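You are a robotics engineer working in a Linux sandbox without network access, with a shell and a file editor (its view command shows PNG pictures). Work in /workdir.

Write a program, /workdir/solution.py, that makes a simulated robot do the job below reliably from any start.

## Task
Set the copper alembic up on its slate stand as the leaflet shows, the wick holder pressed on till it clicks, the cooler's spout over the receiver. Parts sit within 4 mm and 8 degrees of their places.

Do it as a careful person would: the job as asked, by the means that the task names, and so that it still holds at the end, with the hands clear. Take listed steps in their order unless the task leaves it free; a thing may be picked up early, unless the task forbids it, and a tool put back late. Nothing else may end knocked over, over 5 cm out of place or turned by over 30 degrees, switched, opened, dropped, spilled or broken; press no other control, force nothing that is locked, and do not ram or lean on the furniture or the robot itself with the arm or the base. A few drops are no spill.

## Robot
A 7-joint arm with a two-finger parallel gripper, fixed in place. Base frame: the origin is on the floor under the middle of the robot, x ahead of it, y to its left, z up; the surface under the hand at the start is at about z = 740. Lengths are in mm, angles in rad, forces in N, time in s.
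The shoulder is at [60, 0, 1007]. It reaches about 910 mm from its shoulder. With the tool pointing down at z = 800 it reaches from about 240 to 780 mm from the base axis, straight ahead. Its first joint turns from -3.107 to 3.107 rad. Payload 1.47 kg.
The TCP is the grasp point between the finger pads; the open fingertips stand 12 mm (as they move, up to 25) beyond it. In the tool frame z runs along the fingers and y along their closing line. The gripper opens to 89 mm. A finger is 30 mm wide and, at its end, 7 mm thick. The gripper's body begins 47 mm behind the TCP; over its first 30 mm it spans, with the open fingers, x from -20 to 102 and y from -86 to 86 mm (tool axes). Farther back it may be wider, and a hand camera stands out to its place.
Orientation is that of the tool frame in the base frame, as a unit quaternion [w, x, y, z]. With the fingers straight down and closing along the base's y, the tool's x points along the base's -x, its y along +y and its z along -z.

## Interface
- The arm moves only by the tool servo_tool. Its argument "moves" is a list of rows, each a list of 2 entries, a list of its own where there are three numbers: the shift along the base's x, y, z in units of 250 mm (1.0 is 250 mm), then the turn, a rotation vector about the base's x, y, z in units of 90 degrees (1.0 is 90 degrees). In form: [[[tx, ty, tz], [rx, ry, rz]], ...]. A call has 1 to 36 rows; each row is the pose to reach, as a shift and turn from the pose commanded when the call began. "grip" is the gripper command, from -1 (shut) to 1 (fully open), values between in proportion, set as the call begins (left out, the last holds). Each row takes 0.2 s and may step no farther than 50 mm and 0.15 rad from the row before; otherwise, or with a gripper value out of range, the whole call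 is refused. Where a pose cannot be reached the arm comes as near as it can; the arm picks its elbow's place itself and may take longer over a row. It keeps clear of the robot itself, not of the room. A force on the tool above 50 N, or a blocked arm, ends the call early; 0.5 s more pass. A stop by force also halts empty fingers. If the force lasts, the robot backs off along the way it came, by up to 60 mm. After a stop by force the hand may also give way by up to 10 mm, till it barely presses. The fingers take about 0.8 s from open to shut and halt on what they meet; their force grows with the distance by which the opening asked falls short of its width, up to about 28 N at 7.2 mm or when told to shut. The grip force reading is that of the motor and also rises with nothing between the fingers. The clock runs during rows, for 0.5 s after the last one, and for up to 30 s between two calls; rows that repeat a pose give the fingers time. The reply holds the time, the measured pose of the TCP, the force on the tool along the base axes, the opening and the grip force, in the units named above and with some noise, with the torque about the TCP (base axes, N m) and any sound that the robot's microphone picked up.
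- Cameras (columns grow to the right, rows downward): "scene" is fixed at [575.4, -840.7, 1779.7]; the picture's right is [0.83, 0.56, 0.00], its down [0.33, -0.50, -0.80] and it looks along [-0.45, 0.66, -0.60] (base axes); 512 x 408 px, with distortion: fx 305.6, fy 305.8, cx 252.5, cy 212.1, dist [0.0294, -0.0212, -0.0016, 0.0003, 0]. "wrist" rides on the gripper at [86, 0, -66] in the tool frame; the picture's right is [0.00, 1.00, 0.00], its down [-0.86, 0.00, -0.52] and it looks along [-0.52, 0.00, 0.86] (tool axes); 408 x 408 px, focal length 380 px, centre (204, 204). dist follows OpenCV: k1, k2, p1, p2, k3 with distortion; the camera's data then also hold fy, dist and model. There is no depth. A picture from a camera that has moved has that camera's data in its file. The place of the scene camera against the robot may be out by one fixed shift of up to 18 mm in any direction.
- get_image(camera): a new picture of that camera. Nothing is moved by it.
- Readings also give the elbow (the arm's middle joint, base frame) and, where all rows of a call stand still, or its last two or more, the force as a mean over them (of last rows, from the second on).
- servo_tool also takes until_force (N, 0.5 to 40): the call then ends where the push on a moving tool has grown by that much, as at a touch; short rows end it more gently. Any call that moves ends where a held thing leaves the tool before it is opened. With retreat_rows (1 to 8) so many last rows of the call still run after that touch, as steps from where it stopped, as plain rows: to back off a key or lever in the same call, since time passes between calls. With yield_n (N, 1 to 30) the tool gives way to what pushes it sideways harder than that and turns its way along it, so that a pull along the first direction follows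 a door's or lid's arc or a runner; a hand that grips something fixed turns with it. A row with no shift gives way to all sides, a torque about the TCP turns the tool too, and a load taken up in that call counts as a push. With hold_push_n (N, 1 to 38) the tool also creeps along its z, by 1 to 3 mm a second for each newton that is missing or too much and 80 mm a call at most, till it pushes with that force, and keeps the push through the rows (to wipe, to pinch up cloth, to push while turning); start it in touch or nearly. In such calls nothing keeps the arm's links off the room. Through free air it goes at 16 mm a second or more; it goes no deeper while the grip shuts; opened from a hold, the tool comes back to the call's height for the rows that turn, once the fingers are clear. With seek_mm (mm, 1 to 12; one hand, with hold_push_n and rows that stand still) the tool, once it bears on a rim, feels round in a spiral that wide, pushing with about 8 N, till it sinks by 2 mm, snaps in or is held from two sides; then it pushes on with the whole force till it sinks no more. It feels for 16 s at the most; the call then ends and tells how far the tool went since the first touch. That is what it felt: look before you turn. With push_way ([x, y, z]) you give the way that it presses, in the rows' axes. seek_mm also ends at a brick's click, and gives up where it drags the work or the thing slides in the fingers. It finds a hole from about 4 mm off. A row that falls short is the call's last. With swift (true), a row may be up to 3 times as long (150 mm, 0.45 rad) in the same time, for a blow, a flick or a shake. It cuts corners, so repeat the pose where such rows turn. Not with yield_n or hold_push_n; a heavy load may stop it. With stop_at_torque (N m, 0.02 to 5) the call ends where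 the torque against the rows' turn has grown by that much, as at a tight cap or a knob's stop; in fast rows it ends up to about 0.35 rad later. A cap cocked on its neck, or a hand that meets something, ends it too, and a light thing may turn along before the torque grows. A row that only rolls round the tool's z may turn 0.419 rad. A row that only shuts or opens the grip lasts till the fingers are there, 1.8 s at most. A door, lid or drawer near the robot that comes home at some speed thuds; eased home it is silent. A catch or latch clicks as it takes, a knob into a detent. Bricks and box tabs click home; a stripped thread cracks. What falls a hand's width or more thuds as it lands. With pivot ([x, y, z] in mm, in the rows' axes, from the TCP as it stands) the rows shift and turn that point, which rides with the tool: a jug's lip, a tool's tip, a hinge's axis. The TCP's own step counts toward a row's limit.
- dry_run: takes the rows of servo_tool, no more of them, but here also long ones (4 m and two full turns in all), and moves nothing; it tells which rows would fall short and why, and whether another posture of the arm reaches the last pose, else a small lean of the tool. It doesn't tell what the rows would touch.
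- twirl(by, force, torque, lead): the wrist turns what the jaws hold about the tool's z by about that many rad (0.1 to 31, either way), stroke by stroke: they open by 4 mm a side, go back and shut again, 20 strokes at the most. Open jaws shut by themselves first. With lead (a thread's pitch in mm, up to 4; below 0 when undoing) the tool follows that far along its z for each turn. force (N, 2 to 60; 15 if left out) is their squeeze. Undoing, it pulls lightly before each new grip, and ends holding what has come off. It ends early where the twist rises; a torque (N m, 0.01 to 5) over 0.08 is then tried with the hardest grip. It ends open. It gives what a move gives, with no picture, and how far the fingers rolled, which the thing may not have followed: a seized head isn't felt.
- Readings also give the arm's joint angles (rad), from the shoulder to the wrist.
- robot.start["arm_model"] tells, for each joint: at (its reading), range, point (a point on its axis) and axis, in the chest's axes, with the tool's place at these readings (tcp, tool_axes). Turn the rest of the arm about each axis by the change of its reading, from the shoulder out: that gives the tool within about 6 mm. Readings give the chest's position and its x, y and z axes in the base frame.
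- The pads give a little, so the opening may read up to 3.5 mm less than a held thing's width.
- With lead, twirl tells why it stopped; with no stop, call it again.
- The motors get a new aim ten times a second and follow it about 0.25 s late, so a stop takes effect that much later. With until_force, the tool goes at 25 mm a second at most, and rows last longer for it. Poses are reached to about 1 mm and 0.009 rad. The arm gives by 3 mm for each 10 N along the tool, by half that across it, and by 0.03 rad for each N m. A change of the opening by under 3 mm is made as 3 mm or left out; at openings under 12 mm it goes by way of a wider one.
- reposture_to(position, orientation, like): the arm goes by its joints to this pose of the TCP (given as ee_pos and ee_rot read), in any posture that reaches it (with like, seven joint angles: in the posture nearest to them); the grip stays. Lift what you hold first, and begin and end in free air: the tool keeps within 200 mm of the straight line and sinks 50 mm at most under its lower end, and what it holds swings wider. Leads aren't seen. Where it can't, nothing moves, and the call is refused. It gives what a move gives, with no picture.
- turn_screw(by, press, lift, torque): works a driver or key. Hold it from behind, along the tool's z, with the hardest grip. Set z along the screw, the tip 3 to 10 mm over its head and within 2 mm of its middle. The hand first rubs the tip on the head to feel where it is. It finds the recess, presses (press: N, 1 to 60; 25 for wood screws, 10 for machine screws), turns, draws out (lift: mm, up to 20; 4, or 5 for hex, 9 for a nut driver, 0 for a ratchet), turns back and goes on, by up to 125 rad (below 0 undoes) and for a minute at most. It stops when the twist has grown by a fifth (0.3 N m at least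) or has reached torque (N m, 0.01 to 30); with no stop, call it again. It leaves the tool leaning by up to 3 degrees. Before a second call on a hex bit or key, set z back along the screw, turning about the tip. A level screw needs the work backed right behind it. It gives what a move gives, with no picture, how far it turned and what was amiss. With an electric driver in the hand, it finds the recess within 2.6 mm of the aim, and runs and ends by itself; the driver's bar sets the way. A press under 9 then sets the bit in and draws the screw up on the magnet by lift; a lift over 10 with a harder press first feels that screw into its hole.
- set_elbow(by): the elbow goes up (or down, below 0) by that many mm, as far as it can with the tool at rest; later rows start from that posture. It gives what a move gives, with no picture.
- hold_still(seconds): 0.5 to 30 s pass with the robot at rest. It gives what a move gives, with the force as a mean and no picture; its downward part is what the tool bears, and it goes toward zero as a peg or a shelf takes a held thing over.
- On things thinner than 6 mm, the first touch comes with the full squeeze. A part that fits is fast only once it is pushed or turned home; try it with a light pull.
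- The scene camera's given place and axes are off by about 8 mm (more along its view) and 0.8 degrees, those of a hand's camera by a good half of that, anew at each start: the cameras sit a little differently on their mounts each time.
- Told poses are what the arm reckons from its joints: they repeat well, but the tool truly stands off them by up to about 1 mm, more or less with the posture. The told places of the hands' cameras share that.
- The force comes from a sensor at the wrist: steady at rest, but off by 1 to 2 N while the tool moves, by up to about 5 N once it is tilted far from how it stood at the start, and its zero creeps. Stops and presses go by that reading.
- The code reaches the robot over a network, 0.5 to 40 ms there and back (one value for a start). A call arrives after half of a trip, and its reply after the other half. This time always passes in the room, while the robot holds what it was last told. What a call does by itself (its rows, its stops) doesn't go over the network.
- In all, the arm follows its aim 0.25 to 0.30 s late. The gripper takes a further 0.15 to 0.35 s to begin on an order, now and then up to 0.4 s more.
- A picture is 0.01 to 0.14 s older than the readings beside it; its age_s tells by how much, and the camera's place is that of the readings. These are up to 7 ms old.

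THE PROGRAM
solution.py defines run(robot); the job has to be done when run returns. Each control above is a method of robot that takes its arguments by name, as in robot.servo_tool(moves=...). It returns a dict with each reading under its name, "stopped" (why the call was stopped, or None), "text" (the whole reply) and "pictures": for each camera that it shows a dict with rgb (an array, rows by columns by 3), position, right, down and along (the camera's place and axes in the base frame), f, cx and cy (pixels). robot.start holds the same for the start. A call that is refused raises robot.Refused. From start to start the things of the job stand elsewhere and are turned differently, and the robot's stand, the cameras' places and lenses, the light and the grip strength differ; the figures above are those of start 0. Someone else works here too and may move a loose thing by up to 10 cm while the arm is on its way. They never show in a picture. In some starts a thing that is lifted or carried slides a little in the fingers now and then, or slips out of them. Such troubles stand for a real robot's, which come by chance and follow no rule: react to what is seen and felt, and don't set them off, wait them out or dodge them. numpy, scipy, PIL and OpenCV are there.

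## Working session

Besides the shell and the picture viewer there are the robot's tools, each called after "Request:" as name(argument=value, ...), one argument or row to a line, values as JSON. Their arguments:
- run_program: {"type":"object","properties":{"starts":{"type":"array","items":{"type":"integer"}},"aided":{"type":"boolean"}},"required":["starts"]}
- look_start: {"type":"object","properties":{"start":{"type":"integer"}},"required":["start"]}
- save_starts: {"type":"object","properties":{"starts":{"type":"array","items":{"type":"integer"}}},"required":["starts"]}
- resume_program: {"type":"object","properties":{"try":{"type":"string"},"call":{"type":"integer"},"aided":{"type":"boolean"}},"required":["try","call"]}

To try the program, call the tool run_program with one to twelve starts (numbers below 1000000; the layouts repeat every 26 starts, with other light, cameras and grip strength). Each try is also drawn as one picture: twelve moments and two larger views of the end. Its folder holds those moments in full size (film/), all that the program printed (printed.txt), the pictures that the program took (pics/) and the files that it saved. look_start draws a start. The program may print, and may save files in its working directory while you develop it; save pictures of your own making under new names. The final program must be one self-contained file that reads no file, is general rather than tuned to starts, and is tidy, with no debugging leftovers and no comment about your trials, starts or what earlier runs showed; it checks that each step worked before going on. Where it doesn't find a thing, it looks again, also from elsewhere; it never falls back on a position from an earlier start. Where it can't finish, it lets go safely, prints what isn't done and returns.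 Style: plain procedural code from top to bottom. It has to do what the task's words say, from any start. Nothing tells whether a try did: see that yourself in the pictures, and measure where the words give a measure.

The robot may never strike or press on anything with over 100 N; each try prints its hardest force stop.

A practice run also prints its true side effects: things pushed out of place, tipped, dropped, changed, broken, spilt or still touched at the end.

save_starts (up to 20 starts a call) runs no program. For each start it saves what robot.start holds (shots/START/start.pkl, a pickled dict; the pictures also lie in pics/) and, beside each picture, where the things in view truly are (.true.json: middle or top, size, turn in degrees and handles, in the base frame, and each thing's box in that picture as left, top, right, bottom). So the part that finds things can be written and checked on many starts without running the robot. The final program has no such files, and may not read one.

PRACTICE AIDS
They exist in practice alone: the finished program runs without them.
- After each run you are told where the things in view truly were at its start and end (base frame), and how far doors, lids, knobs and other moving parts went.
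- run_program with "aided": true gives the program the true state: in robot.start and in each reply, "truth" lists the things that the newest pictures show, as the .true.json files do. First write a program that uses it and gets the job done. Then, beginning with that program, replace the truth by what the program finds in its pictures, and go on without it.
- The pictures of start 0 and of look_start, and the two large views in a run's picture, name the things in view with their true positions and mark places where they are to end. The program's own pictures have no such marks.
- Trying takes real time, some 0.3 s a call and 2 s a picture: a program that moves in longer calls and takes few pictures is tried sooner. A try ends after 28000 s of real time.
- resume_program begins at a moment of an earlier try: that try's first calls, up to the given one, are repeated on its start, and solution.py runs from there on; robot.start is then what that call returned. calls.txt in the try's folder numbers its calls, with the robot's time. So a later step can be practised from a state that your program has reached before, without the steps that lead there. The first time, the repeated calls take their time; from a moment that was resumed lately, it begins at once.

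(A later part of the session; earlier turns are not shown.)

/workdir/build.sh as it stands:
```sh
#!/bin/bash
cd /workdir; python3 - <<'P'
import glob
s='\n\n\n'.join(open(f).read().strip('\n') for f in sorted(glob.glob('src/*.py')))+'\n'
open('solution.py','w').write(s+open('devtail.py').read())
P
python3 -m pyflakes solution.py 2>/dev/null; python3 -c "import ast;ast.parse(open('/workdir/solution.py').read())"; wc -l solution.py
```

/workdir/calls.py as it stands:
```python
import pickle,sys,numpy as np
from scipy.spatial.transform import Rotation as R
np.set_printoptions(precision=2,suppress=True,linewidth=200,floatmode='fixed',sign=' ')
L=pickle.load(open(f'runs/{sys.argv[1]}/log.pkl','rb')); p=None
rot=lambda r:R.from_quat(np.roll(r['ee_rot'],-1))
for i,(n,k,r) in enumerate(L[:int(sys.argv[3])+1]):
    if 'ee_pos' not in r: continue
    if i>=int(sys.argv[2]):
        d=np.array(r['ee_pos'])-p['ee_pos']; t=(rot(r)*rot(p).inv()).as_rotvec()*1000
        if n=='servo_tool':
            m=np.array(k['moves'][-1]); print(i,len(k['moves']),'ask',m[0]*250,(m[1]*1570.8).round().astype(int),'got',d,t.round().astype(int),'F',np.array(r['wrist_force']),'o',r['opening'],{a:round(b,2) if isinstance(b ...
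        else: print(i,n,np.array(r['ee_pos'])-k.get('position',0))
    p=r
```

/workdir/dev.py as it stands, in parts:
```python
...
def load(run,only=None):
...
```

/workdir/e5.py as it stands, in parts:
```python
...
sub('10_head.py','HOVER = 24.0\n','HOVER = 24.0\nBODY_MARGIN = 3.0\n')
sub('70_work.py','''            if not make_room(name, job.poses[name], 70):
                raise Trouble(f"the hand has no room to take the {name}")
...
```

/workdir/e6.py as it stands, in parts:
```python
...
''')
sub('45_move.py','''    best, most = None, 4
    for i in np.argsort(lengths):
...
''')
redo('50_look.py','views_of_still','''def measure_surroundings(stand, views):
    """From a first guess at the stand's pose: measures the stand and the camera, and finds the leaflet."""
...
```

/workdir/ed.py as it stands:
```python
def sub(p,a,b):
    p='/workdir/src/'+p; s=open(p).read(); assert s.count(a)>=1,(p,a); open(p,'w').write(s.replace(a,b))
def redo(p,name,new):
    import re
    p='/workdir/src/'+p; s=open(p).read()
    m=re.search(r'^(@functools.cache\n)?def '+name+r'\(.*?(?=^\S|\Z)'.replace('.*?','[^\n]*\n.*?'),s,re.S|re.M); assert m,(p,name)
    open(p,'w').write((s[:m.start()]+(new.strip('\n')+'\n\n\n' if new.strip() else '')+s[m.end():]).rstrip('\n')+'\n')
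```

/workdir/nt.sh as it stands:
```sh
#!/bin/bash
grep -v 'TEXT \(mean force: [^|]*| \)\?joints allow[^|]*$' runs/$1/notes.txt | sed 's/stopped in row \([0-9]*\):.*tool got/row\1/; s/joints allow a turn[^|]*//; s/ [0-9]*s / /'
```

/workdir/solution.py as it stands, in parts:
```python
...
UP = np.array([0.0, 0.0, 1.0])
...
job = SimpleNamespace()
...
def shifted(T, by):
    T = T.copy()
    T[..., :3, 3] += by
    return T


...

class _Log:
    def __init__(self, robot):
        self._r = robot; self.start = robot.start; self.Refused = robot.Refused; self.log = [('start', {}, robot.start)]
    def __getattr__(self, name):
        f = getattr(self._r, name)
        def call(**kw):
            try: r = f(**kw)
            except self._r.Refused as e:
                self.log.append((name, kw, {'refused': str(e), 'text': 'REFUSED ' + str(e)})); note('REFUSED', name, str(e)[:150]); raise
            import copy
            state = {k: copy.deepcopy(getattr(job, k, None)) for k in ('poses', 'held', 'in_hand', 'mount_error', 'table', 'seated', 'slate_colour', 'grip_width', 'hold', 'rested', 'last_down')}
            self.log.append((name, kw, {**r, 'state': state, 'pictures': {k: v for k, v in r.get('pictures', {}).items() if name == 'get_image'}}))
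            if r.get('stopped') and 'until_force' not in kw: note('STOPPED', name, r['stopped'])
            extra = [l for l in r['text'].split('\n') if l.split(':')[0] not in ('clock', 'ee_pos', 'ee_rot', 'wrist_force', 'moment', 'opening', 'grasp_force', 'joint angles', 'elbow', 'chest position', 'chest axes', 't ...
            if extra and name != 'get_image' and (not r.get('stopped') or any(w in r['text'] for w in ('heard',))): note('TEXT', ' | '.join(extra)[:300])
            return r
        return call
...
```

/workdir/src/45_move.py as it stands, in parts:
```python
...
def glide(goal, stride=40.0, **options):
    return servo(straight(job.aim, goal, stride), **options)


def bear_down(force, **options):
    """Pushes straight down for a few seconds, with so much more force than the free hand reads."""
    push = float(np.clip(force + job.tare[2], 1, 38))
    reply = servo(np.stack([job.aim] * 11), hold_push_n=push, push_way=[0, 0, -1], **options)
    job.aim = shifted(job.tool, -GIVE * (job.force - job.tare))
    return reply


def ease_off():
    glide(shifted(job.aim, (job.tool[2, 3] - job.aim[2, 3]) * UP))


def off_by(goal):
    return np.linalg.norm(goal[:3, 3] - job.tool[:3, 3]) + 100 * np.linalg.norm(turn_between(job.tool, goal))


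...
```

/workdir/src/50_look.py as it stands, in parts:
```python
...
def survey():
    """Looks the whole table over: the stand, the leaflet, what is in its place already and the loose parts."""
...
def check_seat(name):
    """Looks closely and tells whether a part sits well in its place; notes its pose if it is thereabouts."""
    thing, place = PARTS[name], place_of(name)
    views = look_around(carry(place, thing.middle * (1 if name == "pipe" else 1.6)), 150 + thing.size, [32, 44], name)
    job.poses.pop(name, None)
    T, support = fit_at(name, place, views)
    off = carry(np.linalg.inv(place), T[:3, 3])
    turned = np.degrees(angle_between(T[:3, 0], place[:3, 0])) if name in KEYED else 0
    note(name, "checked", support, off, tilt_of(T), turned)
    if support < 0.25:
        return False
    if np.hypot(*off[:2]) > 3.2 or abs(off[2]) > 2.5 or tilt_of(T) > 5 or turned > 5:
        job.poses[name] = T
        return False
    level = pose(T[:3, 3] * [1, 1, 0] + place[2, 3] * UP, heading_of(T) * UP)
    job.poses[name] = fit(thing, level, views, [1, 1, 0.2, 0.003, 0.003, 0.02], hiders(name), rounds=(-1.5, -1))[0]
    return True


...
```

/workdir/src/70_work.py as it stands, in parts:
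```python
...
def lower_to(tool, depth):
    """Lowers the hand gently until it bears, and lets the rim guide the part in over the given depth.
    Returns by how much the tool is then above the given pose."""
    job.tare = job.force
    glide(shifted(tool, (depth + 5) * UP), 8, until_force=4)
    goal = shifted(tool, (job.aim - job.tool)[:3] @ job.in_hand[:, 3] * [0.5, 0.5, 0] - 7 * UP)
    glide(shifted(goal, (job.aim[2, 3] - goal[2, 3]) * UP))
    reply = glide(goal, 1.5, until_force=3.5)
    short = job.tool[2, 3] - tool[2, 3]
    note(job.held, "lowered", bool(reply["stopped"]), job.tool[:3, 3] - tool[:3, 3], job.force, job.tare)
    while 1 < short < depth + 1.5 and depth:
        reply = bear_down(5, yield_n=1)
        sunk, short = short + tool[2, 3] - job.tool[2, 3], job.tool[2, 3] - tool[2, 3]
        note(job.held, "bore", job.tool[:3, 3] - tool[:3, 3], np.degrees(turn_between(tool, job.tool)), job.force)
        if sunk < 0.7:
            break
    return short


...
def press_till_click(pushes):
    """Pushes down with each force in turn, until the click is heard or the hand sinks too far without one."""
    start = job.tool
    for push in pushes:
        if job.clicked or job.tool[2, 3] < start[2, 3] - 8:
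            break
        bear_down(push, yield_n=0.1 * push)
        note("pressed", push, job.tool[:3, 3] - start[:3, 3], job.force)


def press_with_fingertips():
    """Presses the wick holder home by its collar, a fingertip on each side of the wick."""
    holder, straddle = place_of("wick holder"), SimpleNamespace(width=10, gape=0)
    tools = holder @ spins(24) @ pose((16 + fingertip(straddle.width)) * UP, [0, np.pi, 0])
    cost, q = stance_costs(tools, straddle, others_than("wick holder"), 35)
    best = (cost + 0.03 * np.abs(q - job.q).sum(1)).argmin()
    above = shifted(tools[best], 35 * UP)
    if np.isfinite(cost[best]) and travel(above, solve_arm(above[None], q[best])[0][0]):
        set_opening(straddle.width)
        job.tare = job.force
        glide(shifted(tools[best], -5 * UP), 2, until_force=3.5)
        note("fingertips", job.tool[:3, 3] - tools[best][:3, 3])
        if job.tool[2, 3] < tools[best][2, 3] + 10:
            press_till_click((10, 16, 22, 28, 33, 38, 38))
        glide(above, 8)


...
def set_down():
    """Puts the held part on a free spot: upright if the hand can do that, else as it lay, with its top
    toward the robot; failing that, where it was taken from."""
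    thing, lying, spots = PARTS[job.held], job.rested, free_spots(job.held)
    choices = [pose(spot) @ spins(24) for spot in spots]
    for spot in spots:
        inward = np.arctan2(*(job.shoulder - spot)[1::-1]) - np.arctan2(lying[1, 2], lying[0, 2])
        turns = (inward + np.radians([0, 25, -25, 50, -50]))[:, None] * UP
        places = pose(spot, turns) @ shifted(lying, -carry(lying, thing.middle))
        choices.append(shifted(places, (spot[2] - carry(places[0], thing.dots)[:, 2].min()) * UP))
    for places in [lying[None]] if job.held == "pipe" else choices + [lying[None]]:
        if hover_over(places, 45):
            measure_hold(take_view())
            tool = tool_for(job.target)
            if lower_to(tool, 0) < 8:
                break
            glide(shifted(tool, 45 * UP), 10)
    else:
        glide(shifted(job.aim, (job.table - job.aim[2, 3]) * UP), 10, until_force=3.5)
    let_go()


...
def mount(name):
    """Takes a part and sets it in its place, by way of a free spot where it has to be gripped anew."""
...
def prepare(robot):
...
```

```bash
cd /workdir && for s in 29 30 36 37 38 39 41; do echo "== $s"; ./nt.sh 020_start$s | grep -E "wick holder (plan|gripped|in hand|base seen|checked)|heard|burner checked"; done; cat z.py show.py
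```

```text
== 29
69 burner checked 0.35 [0.16 0.16 0.64] 0.24 0
77 wick holder plan True 2.28 22 17 <[504.6 469.0 787.5] t168.8> <[-0.01 -0.03 33.5] t168.7>
88 wick holder gripped 21.5 22 [-0.10 -0.50 -0.20]
90 wick holder in hand 0.48 [0.12 0.02 0.07] [0.02 0.01 -0.00]
93 wick holder in hand 0.46 [0.05 -0.03 0.03] [0.00 0.01 -0.00]
93 wick holder base seen 0.36 [-0.01 0.00 0.01]
100 TEXT heard: snap
108 wick holder checked 0.46 [-0.22 0.39 -0.26] 0.10 0
== 30
67 burner checked 0.36 [-0.36 -0.11 1.19] 0.23 0
73 wick holder plan True 2.29 22 17 <[434.3 442.1 785.3] t168.8> <[0.02 -0.03 33.5] t168.7>
79 wick holder gripped 22.0 22 [-0.20 0.50 -0.70]
81 wick holder in hand 0.47 [-0.04 -0.08 -0.02] [-0.00 0.00 -0.00]
83 wick holder in hand 0.48 [-0.01 -0.01 0.01] [0.01 0.01 -0.00]
83 wick holder base seen 0.36 [-0.08 -0.45 0.01]
101 TEXT heard: snap
107 wick holder checked 0.47 [0.36 1.12 0.35] 0.25 0
== 36
67 burner checked 0.36 [-0.37 0.22 0.91] 0.15 0
73 wick holder plan True 2.27 22 17 <[422.9 553.2 784.1] t168.8> <[0.02 0.03 33.5] t168.7>
79 wick holder gripped 10.5 22 [-0.50 0.00 0.30]
96 wick holder plan True 2.25 22 17 <[357.9 561.4 784.3] t168.8> <[0.01 0.03 33.5] t168.7>
102 wick holder gripped 22.0 22 [0.10 0.20 0.80]
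104 wick holder in hand 0.48 [-0.09 -0.12 -0.02] [-0.00 0.00 0.00]
106 wick holder in hand 0.47 [-0.00 -0.00 0.05] [-0.00 0.01 -0.00]
106 wick holder base seen 0.36 [-0.08 0.23 0.00]
135 wick holder checked 0.26 [2.61 -0.49 -2.64] 0.73 0
181 wick holder plan True 3.68 22 17 <[252.6 452.2 786.7] t145.0> <[15.6 -10.5 27.2] t157.5>
187 wick holder gripped 21.7 22 [-0.20 0.10 0.60]
189 wick holder in hand 0.47 [-0.03 -0.13 -0.00] [-0.01 -0.03 0.01]
191 wick holder in hand 0.52 [-0.04 -0.03 -0.02] [0.00 -0.04 0.00]
191 wick holder base seen 0.33 [-0.21 -0.55 0.02]
210 TEXT heard: snap
216 wick holder checked 0.47 [0.23 0.73 0.33] 0.13 0
== 37
74 burner checked 0.35 [-0.35 0.16 1.03] 0.15 0
79 wick holder plan True 2.24 22 17 <[420.7 645.2 786.1] t168.8> <[0.01 0.03 33.5] t168.7>
85 wick holder gripped 21.6 22 [0.00 0.00 -0.20]
87 wick holder in hand 0.48 [0.10 0.23 0.16] [0.01 0.01 -0.00]
89 wick holder in hand 0.47 [0.04 0.04 0.10] [0.00 0.02 0.00]
89 wick holder base seen 0.37 [-0.15 0.26 0.00]
118 wick holder checked 0.28 [0.67 1.19 -6.3] 0.53 0
136 wick holder plan False 5.8 22 17 <[398.9 374.3 787.1] t167.4> <[14.0 5.8 30.2] t123.7>
142 wick holder gripped 22.1 22 [0.00 -0.30 -0.30]
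150 wick holder in hand 0.48 [-0.06 0.30 0.03] [-0.01 -0.00 -0.01]
163 wick holder plan True 2.25 22 17 <[211.0 607.7 774.0] t168.7> <[0.01 0.03 33.5] t168.7>
169 wick holder gripped 21.6 22 [-0.40 -0.30 -0.10]
171 wick holder in hand 0.49 [-0.06 0.22 0.00] [0.00 0.02 -0.00]
175 wick holder in hand 0.49 [-0.01 0.04 0.04] [-0.00 0.01 -0.00]
175 wick holder base seen 0.37 [0.47 0.75 -0.00]
194 TEXT heard: snap
200 wick holder checked 0.47 [0.11 1.38 -0.10] 0.35 0
== 38
74 burner checked 0.33 [0.58 0.00 0.94] 0.11 0
82 wick holder plan True 2.28 22 17 <[416.6 196.6 784.1] t168.7> <[-0.03 -0.01 33.5] t168.7>
88 wick holder gripped 22.0 22 [0.40 0.10 0.30]
90 wick holder in hand 0.41 [-0.20 0.02 -0.13] [-0.01 -0.01 0.00]
94 wick holder in hand 0.44 [-0.03 0.11 0.01] [0.00 0.00 0.00]
94 wick holder base seen 0.34 [-0.33 -0.36 0.01]
102 TEXT heard: snap
110 wick holder checked 0.42 [-0.41 -0.02 0.17] 0.03 0
== 39
79 burner checked 0.32 [-0.39 0.55 0.79] 0.15 0
85 wick holder plan True 2.28 22 17 <[266.2 315.1 786.2] t168.7> <[-0.03 0.01 33.5] t168.7>
93 wick holder gripped 21.6 22 [0.60 0.10 0.30]
95 wick holder in hand 0.43 [0.09 0.11 0.07] [-0.00 0.01 0.00]
97 wick holder in hand 0.43 [0.04 0.02 0.05] [0.01 0.02 -0.00]
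97 wick holder base seen 0.31 [-0.11 -0.38 0.00]
118 wick holder checked 0.34 [-1.67 -0.84 4.38] 20.1 0
124 wick holder plan True 2.48 22 17 <[373.1 365.7 832.5] t178.4> <[-0.56 4.90 33.0] t157.5>
130 wick holder gripped 21.6 22 [0.00 0.50 0.40]
132 wick holder in hand 0.41 [-0.14 0.17 -0.14] [-0.01 0.01 0.01]
134 wick holder in hand 0.43 [-0.09 -0.19 -0.06] [-0.02 0.01 0.01]
134 wick holder base seen 0.11 [-0.09 0.32 -0.00]
152 TEXT heard: snap
158 wick holder checked 0.45 [0.44 0.04 0.26] 0.04 0
== 41
71 burner checked 0.31 [-0.05 -0.44 1.04] 0.48 0
75 wick holder plan True 2.23 22 17 <[246.5 457.0 786.4] t168.7> <[-0.02 -0.03 33.5] t168.7>
81 wick holder gripped 21.8 22 [0.10 -0.10 0.30]
83 wick holder in hand 0.42 [-0.18 -0.03 -0.17] [-0.01 -0.02 0.00]
85 wick holder in hand 0.44 [0.02 -0.05 0.03] [0.00 0.01 -0.00]
85 wick holder base seen 0.31 [-0.45 -0.95 0.02]
103 TEXT heard: snap
109 wick holder checked 0.43 [0.16 1.22 0.74] 0.32 0
# z.py run half name call... : zoomed pictures round a thing's place
exec(open('/workdir/dev.py').read())
run,half,name=sys.argv[1],float(sys.argv[2]),sys.argv[3].replace('_',' ')
C=list(map(int,sys.argv[4:])); V,T=load(run,lambda i:any(c<=i<c+8 for c in C)); W={v.call:v for v in V}; ims=[]
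for c in C:
    v=W[min(k for k in W if k>=c)]; s=next((r['state'] for n,k,r in job.log[v.call+1:] if 'state' in r),v.state); job.mount_error=s['mount_error']
    X=v.tool@s['in_hand'] if s['held']==name else s['poses'].get(name,v.state['poses'].get(name))
    if X is None: job.poses=s['poses']; X=place_of(name)
    im=overlay(v,[(THINGS[name],X)],carry(X,THINGS[name].middle),half,400)
    cv2.putText(im,str(v.call),(5,20),0,.7,(0,0,255),2); ims.append(im)
grid(ims,min(4,len(ims)))
# show.py run call... : pictures with the state as it was after the following call
exec(open('/workdir/dev.py').read())
C=list(map(int,sys.argv[2:])); V,T=load(sys.argv[1],lambda i:any(c<=i<c+8 for c in C)); W={v.call:v for v in V}; ims=[]
for c in map(int,sys.argv[2:]):
    v=W[min(k for k in W if k>=c)]; s=next((r['state'] for n,k,r in job.log[v.call+1:] if 'state' in r),v.state); job.mount_error=s['mount_error']
    th=[(THINGS[n],X) for n,X in s['poses'].items() if n not in('board','leaflet')]+([(PARTS[s['held']],v.tool@s['in_hand'])] if s['held'] else [])
    im=overlay(v,[],size=600); k=600/408
    for m,X in th:
        e=edge_evidence(m,X,v,[o for o in th if o[0] is not m],2,500)
        for p in (e.pixels+.5)*k: cv2.circle(im,(int(p[0]*8),int(p[1]*8)),7,(255,255,0),-1,cv2.LINE_AA,3)
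    cv2.putText(im,str(v.call),(5,20),0,.7,(0,0,255),2); ims.append(im)
grid(ims,min(3,len(ims)))
```

```bash
cd /workdir && cat runs/01[789]*/notes.txt runs/020*/notes.txt | grep " checked " | python3 -c "
import sys,re,collections,numpy as np
D=collections.defaultdict(list)
for l in sys.stdin:
    m=re.match(r'\d+ \d+s (.*) checked (\S+) \[(.*)\] (\S+) (\S+)',l); D[m[1]].append([float(m[2]),*map(float,m[3].split()),float(m[4]),float(m[5])])
for k,v in D.items():
    v=np.array(v); print(k,len(v),'support',np.sort(v[:,0])[:7],'max xy',np.sort(np.hypot(v[:,1],v[:,2]))[-3:].round(1),'z',np.sort(v[:,3])[[0,1,2,-3,-2,-1]],'tilt',np.sort(v[:,4])[-3:])
"
python3 - <<'P'
import pickle,glob,numpy as np
for f in sorted(glob.glob('runs/020*/log.pkl')):
    L=pickle.load(open(f,'rb')); out=[]
    for i in range(2,len(L)-1):
        n,k,r=L[i]
        if n=='servo_tool' and 'grip' in k and L[i-1][2].get('state',{}).get('held') and not r['state']['held']:
            out.append('%s:%.1f>%.1f'%(L[i-1][2]['state']['held'][:4],L[i-2][2]['wrist_force'][2]-r['wrist_force'][2],L[i-1][2]['wrist_force'][2]-r['wrist_force'][2]))
    print(f[5:16],' '.join(out))
P
cat dev.py
```

```text
burner 13 support [0.31 0.32 0.33 0.33 0.34 0.34 0.34] max xy [0.6 0.7 1.3] z [0.19 0.43 0.57 1.03 1.04 1.19] tilt [0.42 0.48 0.49]
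wick holder 16 support [0.26 0.28 0.34 0.42 0.43 0.43 0.45] max xy [1.4 1.9 2.7] z [-6.3  -2.64 -0.52  0.53  0.74  4.38] tilt [ 0.53  0.73 20.1 ]
stove 13 support [0.36 0.36 0.36 0.37 0.37 0.38 0.38] max xy [0.9 0.9 1.1] z [0.28 0.32 0.4  0.76 0.77 0.94] tilt [0.83 0.9  1.01]
boiler 13 support [0.39 0.4  0.41 0.41 0.41 0.41 0.42] max xy [0.8 0.9 1. ] z [0.04 0.11 0.3  0.81 0.84 1.25] tilt [0.49 0.5  1.  ]
column 13 support [0.38 0.39 0.4  0.41 0.41 0.41 0.41] max xy [0.8 1.  2.1] z [-0.22  0.16  0.22  0.78  0.78  0.89] tilt [0.3  0.46 0.52]
herb insert 14 support [0.37 0.37 0.4  0.4  0.4  0.41 0.42] max xy [0.6 0.7 0.7] z [-0.02  0.    0.06  0.71  0.77  1.17] tilt [0.54 0.75 0.76]
dome 19 support [0.36 0.39 0.4  0.41 0.42 0.42 0.42] max xy [1.  1.  3.1] z [-0.74 -0.33 -0.08  0.94  0.95  1.23] tilt [0.47 0.49 0.89]
receiver 31 support [0.12 0.33 0.34 0.34 0.34 0.35 0.36] max xy [1.  1.1 4.7] z [-1.07 -0.75 -0.7   0.88  1.07  6.3 ] tilt [ 0.5   0.52 13.2 ]
cooler 17 support [0.12 0.39 0.41 0.41 0.41 0.41 0.41] max xy [0.9 1.  3.1] z [-0.73 -0.71 -0.71 -0.06  0.04  3.03] tilt [0.65 0.75 5.7 ]
coil 14 support [0.18 0.4  0.4  0.4  0.4  0.41 0.41] max xy [0.8 2.  3.7] z [-0.92 -0.83 -0.52 -0.16  0.03 13.1 ] tilt [0.86 1.04 6.5 ]
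pipe 26 support [0.33 0.35 0.35 0.35 0.36 0.36 0.37] max xy [1.1 1.4 1.5] z [-1.31 -0.96 -0.9   0.21  0.31  0.32] tilt [0.5  0.5  0.58]
020_start29 burn:0.4>0.1 wick:14.2>7.0 stov:0.3>0.1 boil:-1.8>-1.0 colu:0.2>0.1 herb:0.3>0.0 dome:0.0>-0.2 rece:0.1>0.1 cool:3.0>2.4 coil:0.2>0.1 pipe:0.3>0.2
020_start30 burn:0.4>0.1 wick:18.8>8.1 stov:0.1>0.0 boil:0.3>0.2 colu:0.4>0.2 herb:0.3>0.0 dome:0.4>0.3 rece:0.2>0.0 cool:0.1>0.1 coil:0.2>0.0 pipe:0.2>0.1
020_start36 burn:0.4>0.1 wick:19.3>11.1 stov:-1.9>-2.0 wick:19.3>8.4 stov:0.6>0.1 boil:2.6>-1.0 colu:4.1>2.4 herb:0.3>0.1 dome:0.0>-0.1 dome:0.6>0.3 rece:0.5>0.2 cool:0.3>0.3 coil:0.1>0.1 pipe:4.0>2.9
020_start37 burn:2.8>1.7 wick:19.3>12.5 wick:0.3>0.0 wick:18.9>11.4 stov:2.0>-1.4 boil:0.0>0.0 colu:0.3>0.1 herb:0.9>0.5 dome:0.3>0.3 rece:0.5>0.3 cool:0.0>0.0 coil:0.3>0.1 pipe:0.5>0.4
020_start38 burn:0.2>0.3 wick:19.4>10.1 stov:-2.0>-1.0 boil:0.2>0.2 colu:0.4>0.1 herb:0.6>0.4 dome:0.4>0.3 rece:3.4>2.2 cool:0.2>0.1 coil:0.2>0.2 pipe:0.4>0.2
020_start39 burn:3.8>2.6 wick:19.3>7.8 wick:19.4>7.6 stov:0.1>0.0 boil:0.3>-2.0 colu:0.3>0.3 herb:0.3>0.1 dome:0.4>0.2 rece:0.3>-0.1 cool:0.2>0.2 coil:0.1>-0.2 pipe:0.3>0.2
020_start41 burn:4.7>2.0 wick:19.4>10.9 stov:1.5>0.7 boil:0.3>0.1 colu:0.4>0.2 herb:3.9>4.0 dome:0.3>0.0 dome:0.4>0.4 rece:0.2>0.1 cool:0.1>0.1 coil:0.2>-0.1 pipe:0.4>0.1
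import pickle,glob,time,sys,re
def _src(pat): return ''.join(open(f).read() for f in sorted(glob.glob('/workdir/src/'+pat)))
exec(compile(_src('*.py'),'all','exec'))
def load(run,only=None):
    L=job.log=pickle.load(open(f'/workdir/runs/{run}/log.pkl','rb')); d=L[0][2]
    job.arm=SimpleNamespace(**{k:np.array(v,float) for k,v in d['arm_model'].items()}); job.arm.axis=unit(job.arm.axis)
    job.chest=pose(d['chest position']); job.shoulder=carry(job.chest,job.arm.point[0])
    job.held=None; job.margin=3; job.clicked=False; job.seated=[]; take_readings(d); job.mount_error=np.eye(4)
    job.mount=np.linalg.inv(job.tool)@told_pose(d['pictures']['wrist'])
    V=[];T={}
    for i,(n,k,r) in enumerate(L):
        if 'ee_pos' in r: take_readings(r)
        for t in r.get('truth',[]):
            if 'size' in t: T.setdefault(t['name'].split()[-1],t)
        if n=='get_image' and 'wrist' in r['pictures'] and (only is None or only(i)):
            job.mount_error=r.get('state',{}).get('mount_error',np.eye(4)); v=make_view(r['pictures']['wrist']); v.state=r.get('state'); v.name=r.get('name'); v.truth={t['name'].split()[-1]:t for t in r.get('truth',[])}; v.call=i; V.append(v)
    return V,T
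def remask(V):
    for v in V: v.open=open_pixels(v)
def overlay(view,things,centre=None,half=None,size=500,dots=True):
    if centre is None: u,s=np.array([203.5,203.5]),204
    else: u,z=project(view,np.array(centre,float)); s=half*view.f/z
    k=size/(2*s); M=np.array([[1/k,0,u[0]-s],[0,1/k,u[1]-s]])
    im=cv2.warpAffine((view.rgb[:,:,::-1]**0.75*255).astype('u1'),M,(size,size),flags=cv2.INTER_CUBIC|cv2.WARP_INVERSE_MAP)
    for m,T in things:
        e=edge_evidence(m,T,view,(),2,3000)
        for p in (e.pixels-u+s)*k: cv2.circle(im,(int(p[0]*8),int(p[1]*8)),8,(255,255,0),-1,cv2.LINE_AA,3)
    return im
def grid(ims,n,path='/workdir/v/a.png'):
    ims=list(ims); ims+=[ims[0]*0]*(-len(ims)%n); cv2.imwrite(path,np.vstack([np.hstack(ims[i:i+n]) for i in range(0,len(ims),n)]))
def mk(*pieces,middle=(0,0,0)): return SimpleNamespace(pieces=list(pieces),middle=np.array(middle,float))
np.set_printoptions(precision=2,suppress=True,linewidth=170)
def accumulate(views,T,rmax,z0,z1,step=0.25,n=72,sector=None):
    r,z=np.meshgrid(np.arange(0.5,rmax,step),np.arange(z1,z0,-step))
    a=np.arange(n)*2*np.pi/n
    if sector: a=np.linspace(*sector,n)
    tot=np.zeros(r.shape);cnt=np.zeros(r.shape)
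    for v in views:
        for t in a:
            P=carry(T,np.stack([r*np.cos(t),r*np.sin(t),z],-1).reshape(-1,3)); w=T[:3,:3]@[-np.sin(t),np.cos(t),0]
            p,_=project(v,P); p2,_=project(v,P+0.1*w); d=unit(p2-p).astype('f4')
            ok=sample(v.open,p)>0
            ax,dn=sample(v.across,p),sample(v.downward,p)
            c=np.linalg.norm(ax*d[:,1:]-dn*d[:,:1],axis=1); l=np.linalg.norm(ax*d[:,:1]+dn*d[:,1:],axis=1)
            s=np.maximum(c-1.0*l,0); s=s/(s+0.06)
            tot+=(s*ok).reshape(r.shape);cnt+=ok.reshape(r.shape)
    return tot/(cnt+1)
def show_acc(A,rmax,z0,z1,step=0.25,k=3,outline=None,g=1.5):
    im=cv2.resize((np.clip(A/A.max(),0,1)**g*255).astype('u1'),None,fx=k,fy=k,interpolation=cv2.INTER_CUBIC)
    im=cv2.applyColorMap(im,cv2.COLORMAP_INFERNO)
    X=lambda r:int(((r-0.5)/step+0.5)*k); Y=lambda z:int(((z1-z)/step+0.5)*k)
    o=im.copy()
    for r in range(5,int(rmax),5): cv2.line(o,(X(r),0),(X(r),5000),(255,255,255),1)
    for z in range(int(np.ceil(z0/5)*5),int(z1),5): cv2.line(o,(0,Y(z)),(5000,Y(z)),(255,255,255),1)
    im=cv2.addWeighted(im,.75,o,.25,0)
    for r in range(5,int(rmax),5): cv2.putText(im,str(r),(X(r)-8,12),0,.4,(255,255,255))
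    for z in range(int(np.ceil(z0/5)*5),int(z1),5): cv2.putText(im,str(z),(0,Y(z)+4),0,.4,(255,255,255))
    for ol in outline or []:
        cv2.polylines(im,[np.array([(X(r),Y(z)) for r,z in ol])],False,(255,255,0),1,cv2.LINE_AA)
    return im
def peaks(A,z1,step=0.25,n=8):
    m=(A==ndimage.maximum_filter(A,5)); i,j=np.nonzero(m); o=np.argsort(-A[i,j])[:n]
    return [(float(0.5+j[k]*step),float(z1-i[k]*step),round(float(A[i[k],j[k]]),2)) for k in o]
def hcat(ims,path='/workdir/v/a.png'):
    h=max(i.shape[0] for i in ims); cv2.imwrite(path,np.hstack([np.pad(i,((0,h-i.shape[0]),(0,4),(0,0))) for i in ims]))
def shape_gain(build,P,pts_local,gain_local):
    m=build(**P); cols=[]
    best=np.full(len(pts_local),1e9); info=np.zeros((len(pts_local),3))
    for k,s in enumerate(m.pieces):
        if s.kind=='turned':
            l=pts_local-s.at; rz=np.c_[np.hypot(l[:,0],l[:,1]),l[:,2]]
            for i in range(len(s.corners)-1):
                a,b=s.corners[i],s.corners[i+1]; t=np.clip((rz-a)@(b-a)/((b-a)@(b-a)),0,1); d=np.linalg.norm(rz-a-t[:,None]*(b-a),axis=1)
                u=d<best-1e-6; best[u]=d[u]; info[u]=np.c_[0*t+k,0*t+i,t][u]
        elif s.kind=='slab':
            d=np.sort(np.minimum(abs(pts_local-s.low),abs(pts_local-s.high)),1)[:,1]; u=d<best-1e-6; best[u]=d[u]; info[u]=[k,0,0]
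        else:
            D=np.linalg.norm(pts_local[:,None]-s.centres,axis=2); d=abs(D.min(1)-s.radius); u=d<best-1e-6; best[u]=d[u]; info[u]=np.c_[0*d+k,0*d,D.argmin(1)/(len(s.centres)-1)][u]
    for key in P:
        m2=build(**{**P,key:P[key]+0.01}); d=np.zeros_like(pts_local)
        for k,(s,s2) in enumerate(zip(m.pieces,m2.pieces)):
            u=info[:,0]==k; p=pts_local[u]
            if s.kind=='turned':
                i=info[u,1].astype(int); t=info[u,2:]; dc=s2.corners-s.corners; e=dc[i]*(1-t)+dc[i+1]*t
                d[u]=unit((p-s.at)*[1,1,0])*e[:,:1]+UP*e[:,1:]+(s2.at-s.at)
            elif s.kind=='slab':
                d[u]=(abs(p-s.low)<.01)*(s2.low-s.low)+(abs(p-s.high)<.01)*(s2.high-s.high)
            else:
                if len(s.centres)!=len(s2.centres): continue
                i=np.rint(info[u,2]*(len(s.centres)-1)).astype(int)
                d[u]=s2.centres[i]-s.centres[i]+unit(p-s.centres[i])*(s2.radius-s.radius)
        cols.append((d*gain_local).sum(1)/0.01)
    return np.stack(cols,1)
def fit_shape(build,P,sets,free_mount=False,pose_spread=(4,4,1e-3,1e-4,1e-4,.02),widths=(2,1.5,1.2,1,1,.8),pspread=1.0):
    """sets: list of [T,views,mount_error,(pose_spread)]"""
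    P=dict(P); P0=dict(P); n=len(P)
    for w in widths:
        m=build(**P); St=[];G=[]
        for j,S in enumerate(sets):
            T,views=S[:2]; job.mount_error=S[2]
            for v in views:
                e=edge_evidence(m,T,v,(),4,2000); c=camera_of(v)
                if len(e.points)==0: continue
                g=np.zeros((len(e.points),n+12*len(sets)))
                g[:,:n]=shape_gain(build,P,carry(np.linalg.inv(T),e.points),e.gain@T[:3,:3])
                g[:,n+12*j:n+12*j+6]=rigid_gain(e,T[:3,3])
                g[:,n+12*j+6:n+12*j+12]=-rigid_gain(e,c[:3,3])@np.kron(np.eye(2),c[:3,:3])
                St.append(e.strength);G.append(g)
        St=np.concatenate(St);G=np.concatenate(G)
        sp=np.r_[[pspread]*n,np.concatenate([np.r_[S[3] if len(S)>3 else pose_spread,([4]*3+[.008]*3) if free_mount else [1e-5]*6] for S in sets])]
        home=np.zeros(len(sp)); home[:n]=[P0[k]-P[k] for k in P]
        st=least_squares(St,G,sp,home,w)
        for k,key in enumerate(P): P[key]+=st[k]
        for j,S in enumerate(sets):
            s=st[n+12*j:n+12*j+12]; S[0]=nudged(S[0],s[:6],S[0][:3,3]); S[2]=S[2]@pose(s[6:9],s[9:])
    print('support',round(edge_support(St),3),{k:round(float(v),2) for k,v in P.items()})
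    return P
def setup(run):
    g=pickle.load(open('/workdir/v/gt.pkl','rb'))[run]
    V,T=load(run); job.mount_error=g['me']; remask(V); S=g['stand']; job.table=S[2,3]-12
    job.poses={'stand':S,'board':S,'posts':S,'pipe':g['pipe'],'leaflet':g['leaflet']}
    P=carry(S,np.stack(combinations(np.arange(-130,131,10),[-45,45],[SLATE]),1))
    job.slate_colour=np.median(np.concatenate([sample(v.rgb,project(v,P)[0])[sample(v.open,project(v,P)[0])>0] for v in V if v.name=='stand']),0)
    return V,T,g
def colour_view(v):
    c=np.maximum(colour_maps(v).astype('f4'),0)@np.array([[1,.3,0],[1,1,0],[1,0,1],[0,.4,1],[.5,.5,.5]],'f4')
    return SimpleNamespace(**{**v.__dict__,'rgb':c.clip(0,1)})
def note(*a): print(*[np.round(x,2) if isinstance(x,(np.ndarray,float,np.floating)) else x for x in a if not(isinstance(x,np.ndarray) and x.shape==(4,4))])
def restore(run,call):
    """job as it was just before the given call"""
    V,T=load(run,lambda i:call-12<=i<call); L=job.log
    job.held=None
    for n,k,r in L[:call]:
        if 'ee_pos' in r: take_readings(r)
    s=L[min(call,len(L)-1)][2].get('state') or L[call-1][2]['state']
    for k,v in s.items(): setattr(job,k,v)
    return V
```

```bash
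cd /workdir && python3 calls.py 020_start37 185 196; echo; python3 calls.py 020_start39 144 154; echo; python3 calls.py 020_start41 95 105; python3 - <<'P'
import pickle,numpy as np
from scipy.spatial.transform import Rotation as R
for run,c in (('020_start37',190),('020_start39',149),('020_start41',100)):
    r=pickle.load(open(f'runs/{run}/log.pkl','rb'))[c][2]; print(R.from_quat(np.roll(r['ee_rot'],-1)).as_matrix().round(2).T.tolist(), r['joint angles'])
P
```

```text
185 1 ask [ 0.00  0.00  5.88] [ 0  0  0] got [-0.20 -0.10  0.00] [-1  2  0] F [  2.30   2.30  11.30] o 21.6 {} 
186 1 ask [ 0.00  0.00  0.00] [ 0  0  0] got [-0.10 -0.10  0.30] [ 0  0  0] F [-0.10 -0.20 -0.10] o 38.4 {'grip': -0.12} 
187 7 ask [-7.87 -7.74 53.88] [ 0  0  0] got [-11.30 -10.80  44.10] [-13   6  -1] F [-0.20 -0.50 -0.50] o 38.4 {} 
188 reposture_to [-0.28  0.14  0.56]
189 1 ask [ 0.00  0.00  0.00] [ 0  0  0] got [ 0.10  0.00 -0.20] [-3  7  0] F [-0.10  0.00 -0.30] o 9.2 {'grip': -0.77} 
190 20 ask [  0.00   0.00 -40.00] [ 0  0  0] got [  0.60   0.40 -29.30] [-2 -1  0] F [-0.30  0.10  0.70] o 9.2 {'until_force': 3.5} STOP
191 11 ask [ 0.00  0.00  0.00] [ 0  0  0] got [ 3.90  3.50 -1.20] [ 14 -18  -2] F [  1.30   0.80  10.60] o 9.2 {'hold_push_n': 9.7, 'push_way': [0, 0, -1], 'yield_n': 1.0} 
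192 11 ask [ 0.00  0.00  0.00] [ 0  0  0] got [ 0.20 -0.20 -1.00] [ 2  1  3] F [-0.90 -0.40 15.20] o 9.2 {'hold_push_n': 15.7, 'push_way': [0, 0, -1], 'yield_n': 1.6} 
193 11 ask [ 0.00  0.00  0.00] [ 0  0  0] got [ 0.70  0.60 -0.70] [-6  4 -1] F [-1.90 -1.60 21.60] o 9.2 {'hold_push_n': 21.7, 'push_way': [0, 0, -1], 'yield_n': 2.2} 
194 11 ask [ 0.00  0.00  0.00] [ 0  0  0] got [ 0.40  0.60 -3.60] [-15  22   6] F [-1.60 -2.30 27.10] o 9.2 {'hold_push_n': 27.7, 'push_way': [0, 0, -1], 'yield_n': 2.8} 
195 6 ask [-5.84 -5.38 43.66] [  9 -11  -2] got [-11.50 -10.20  22.80] [-3  1 -2] F [-0.20 -0.20 -0.30] o 9.2 {} 
196 reposture_to [-0.39 -0.27 -0.05]

144 1 ask [ 0.00  0.00  6.03] [ 0  0  0] got [-0.20 -0.20  0.10] [ 3 -1  0] F [ 1.70  2.40  7.60] o 21.6 {} 
145 1 ask [ 0.00  0.00  0.00] [ 0  0  0] got [ 0.00  0.00  0.20] [ 0  0  0] F [-0.20  0.10  0.00] o 38.4 {'grip': -0.12} 
146 7 ask [ 13.05  16.22  50.91] [ 0  0  0] got [ 10.60  13.30  45.70] [-8  9  2] F [-0.20 -0.10  0.10] o 38.4 {} 
147 reposture_to [ 0.31 -0.55  0.60]
148 1 ask [ 0.00  0.00  0.00] [ 0  0  0] got [ 0.00  0.00  0.00] [ 0  0  0] F [ 0.30  0.20  0.20] o 9.2 {'grip': -0.77} 
149 20 ask [  0.00   0.00 -40.00] [ 0  0  0] got [  0.60   0.80 -29.00] [ 0  0  0] F [ 0.40 -0.10  1.10] o 9.2 {'until_force': 3.5} STOP
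150 11 ask [ 0.00  0.00  0.00] [ 0  0  0] got [ 2.70  2.60 -1.30] [ 8 -8  0] F [ 1.80  0.90  9.80] o 9.2 {'hold_push_n': 10.2, 'push_way': [0, 0, -1], 'yield_n': 1.0} 
151 11 ask [ 0.00  0.00  0.00] [ 0  0  0] got [ 2.00  1.10 -1.20] [ 3 -1  0] F [  0.90   0.80  16.10] o 9.2 {'hold_push_n': 16.2, 'push_way': [0, 0, -1], 'yield_n': 1.6} 
152 11 ask [ 0.00  0.00  0.00] [ 0  0  0] got [-0.30  0.00 -4.20] [-8 10  0] F [  0.50   0.60  17.20] o 9.2 {'hold_push_n': 22.2, 'push_way': [0, 0, -1], 'yield_n': 2.2} 
153 6 ask [-5.28 -3.89 40.20] [-3  1 -2] got [-8.90 -7.20 28.90] [-11   6   0] F [ 0.30  0.30  0.00] o 9.2 {} 
154 reposture_to [-0.19 -0.41  0.15]

95 1 ask [ 0.00  0.00  5.85] [ 0  0  0] got [-0.20 -0.10  0.10] [ 0  0  0] F [  2.40   2.50  11.30] o 21.8 {} 
96 1 ask [ 0.00  0.00  0.00] [ 0  0  0] got [-0.10 -0.10  0.50] [ 0  0  0] F [ 0.10  0.00  0.40] o 38.4 {'grip': -0.12} 
97 7 ask [  7.18   6.89  54.09] [ 0  0  0] got [  4.30   3.40  46.50] [-11  10   0] F [ 0.10 -0.20  0.30] o 38.4 {} 
98 reposture_to [-0.19  0.26  0.09]
99 1 ask [ 0.00  0.00  0.00] [ 0  0  0] got [ 0.10  0.00  0.00] [-3  1  0] F [-0.10 -0.10  0.40] o 9.3 {'grip': -0.77} 
100 20 ask [  0.00   0.00 -40.00] [ 0  0  0] got [  0.30   0.40 -30.00] [ 0  0  0] F [ 0.00  0.10  1.00] o 9.3 {'until_force': 3.5} STOP
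101 11 ask [ 0.00  0.00  0.00] [ 0  0  0] got [ 0.00  0.40 -0.50] [ 9 -5  0] F [-0.50 -0.90 10.50] o 9.3 {'hold_push_n': 10.4, 'push_way': [0, 0, -1], 'yield_n': 1.0} 
102 11 ask [ 0.00  0.00  0.00] [ 0  0  0] got [ 0.50 -0.20 -0.70] [ 3 -3  0] F [-1.30 -0.80 17.00] o 9.3 {'hold_push_n': 16.4, 'push_way': [0, 0, -1], 'yield_n': 1.6} 
103 11 ask [ 0.00  0.00  0.00] [ 0  0  0] got [ 0.00  0.40 -3.80] [ 3 -3  3] F [-1.40 -1.30 22.70] o 9.3 {'hold_push_n': 22.4, 'push_way': [0, 0, -1], 'yield_n': 2.2} 
104 6 ask [-0.90 -1.44 41.60] [-15   9  -4] got [-4.30 -6.20 25.80] [-36  20 -12] F [ 0.10  0.00  0.20] o 9.3 {} 
105 reposture_to [-0.14 -0.35  0.09]
[[0.71, 0.7, -0.0], [0.7, -0.71, 0.0], [-0.0, -0.0, -1.0]] [0.738, 0.527, 0.03, 1.689, -0.017, 0.929, -0.007]
[[0.7, 0.71, 0.0], [0.71, -0.7, 0.0], [0.0, 0.0, -1.0]] [0.822, 0.234, 0.042, 2.133, -0.014, 0.773, 0.084]
[[0.71, 0.71, -0.0], [0.71, -0.71, -0.0], [-0.0, -0.0, -1.0]] [0.941, 0.396, 0.005, 1.899, 0.0, 0.846, 0.161]
```

```bash
cd /workdir && grep -l "slipped" runs/*/notes.txt | while read f; do python3 - "$f" <<'P'
import sys,pickle,re,numpy as np
f=sys.argv[1]; L=pickle.load(open(f.replace('notes.txt','log.pkl'),'rb'))
for l in open(f):
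    if 'slipped' in l and l[0].isdigit():
        c=int(l.split()[0]); g=max(i for i in range(c) if L[i][0]=='servo_tool' and 'grip' in L[i][1])
        P=np.array([L[i][2]['ee_pos'] for i in range(g,c+1) if 'ee_pos' in L[i][2]])
        print(f[5:16],l.strip()[:50],'calls',c-g,'path %.0f'%np.linalg.norm(np.diff(P,axis=0),axis=1).sum(),'rise %.0f'%(P[-1,2]-P[0,2]),'t %.1f'%(L[c][2]['clock']-L[g][2]['clock']))
P
done; grep -h " gripped " runs/*/notes.txt | wc -l; ls runs | wc -l; cat ed.py; ls t*.py; head -c 600 t6.py
```

```text
014_start25 260 32s TROUBLE the wick holder slipped out of the calls 4 path 467 rise 120 t 4.8
015_start9/ 140 25s TROUBLE the boiler slipped out of the fing calls 3 path 142 rise 142 t 3.7
015_start9/ 194 40s TROUBLE the boiler slipped out of the fing calls 1 path 39 rise 39 t 1.8
019_start24 352 72s TROUBLE the coil slipped out of the finger calls 3 path 172 rise 69 t 7.0
020_start29 316 60s TROUBLE the coil slipped out of the finger calls 1 path 31 rise 31 t 1.8
020_start41 245 53s TROUBLE the dome slipped out of the finger calls 1 path 45 rise 45 t 2.3
020_start41 447 99s TROUBLE the coil slipped out of the finger calls 4 path 248 rise 106 t 6.1
316
47
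def sub(p,a,b):
    p='/workdir/src/'+p; s=open(p).read(); assert s.count(a)>=1,(p,a); open(p,'w').write(s.replace(a,b))
def redo(p,name,new):
    import re
    p='/workdir/src/'+p; s=open(p).read()
    m=re.search(r'^(@functools.cache\n)?def '+name+r'\(.*?(?=^\S|\Z)'.replace('.*?','[^\n]*\n.*?'),s,re.S|re.M); assert m,(p,name)
    open(p,'w').write((s[:m.start()]+(new.strip('\n')+'\n\n\n' if new.strip() else '')+s[m.end():]).rstrip('\n')+'\n')
t1.py
t2.py
t3.py
t4.py
t5.py
t6.py
t7.py
tab.py
testfind.py
exec(open('/workdir/dev.py').read())
A=[];b=[]
for s,px in ((2,(234,260)),(2,(200,105)),(12,(954-640,280)),(12,(955-640,100)),(14,(1586-1280,70)),(14,(1584-1280,165))):
    p=pickle.load(open(f'shots/{s}/start.pkl','rb'))['pictures']['scene']
    K=np.array([[p['f'],0,p['cx']],[0,p.get('fy',p['f']),p['cy']],[0,0,1]])
    u=cv2.undistortPoints(np.array([[px]],float)/1.25,K,np.array(p.get('dist',[0]*5),float))[0,0]
    d=u[0]*np.array(p['right'])+u[1]*np.array(p['down'])+p['along']; n=unit(np.array([-d[1],d[0]]))
    A.append(n); b.append(n@np.array(p['position'])[:2])
x=np.linalg.lstsq(np.array
```

```bash
cd /workdir && python3 - <<'P'
exec(open('ed.py').read())
redo('45_move.py','ease_off','''
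def ease_off():
    """Takes the push off what the hand bears on, so that it doesn't spring when it is let go."""
    if job.force[2] > job.tare[2] + 4:
        bear_down(1, yield_n=2)
    glide(shifted(job.aim, (job.tool[2, 3] - job.aim[2, 3]) * UP))
''')
sub('70_work.py','bear_down(push, yield_n=0.1 * push)','bear_down(push, yield_n=max(0.1 * push, 1.6))')
sub('70_work.py','''        if job.tool[2, 3] < tools[best][2, 3] + 10:
            press_till_click((10, 16, 22, 28, 33, 38, 38))
''','''        if -2.5 < job.tool[2, 3] - tools[best][2, 3] < 9:
            press_till_click((10, 16, 22, 28, 33, 38, 38))
        ease_off()
''')
sub('70_work.py','''    else:
        glide(shifted(job.aim, (job.table''','''    else:
        job.tare = job.force
        glide(shifted(job.aim, (job.table''')
sub('50_look.py','if support < 0.25:\n        return False','if support < (0.35 if name == "wick holder" and not job.clicked else 0.25):\n        return False')
P
cat > mk.sh <<'E'
#!/bin/bash
# mk.sh extra.py : dev build with an extra tail
cd /workdir; ./build.sh >/dev/null; python3 - "$1" <<'P'
import sys
s=open('solution.py').read(); i=s.index('\n\nclass _Log:')
open('solution.py','w').write(s[:i]+'\n\n'+open(sys.argv[1]).read()+s[i:])
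P
E
chmod +x mk.sh
cat > x_holder.py <<'E'
def run(robot):
    prepare(robot); survey(); mount("burner"); mount("wick holder")
E
./mk.sh x_holder.py; tail -5 solution.py
```

```text
    try: _run(L)
    except Exception:
        import traceback
        open('notes.txt', 'a').write(traceback.format_exc()); print('CRASH')
    finally: pickle.dump(L.log, open('log.pkl', 'wb'))
```

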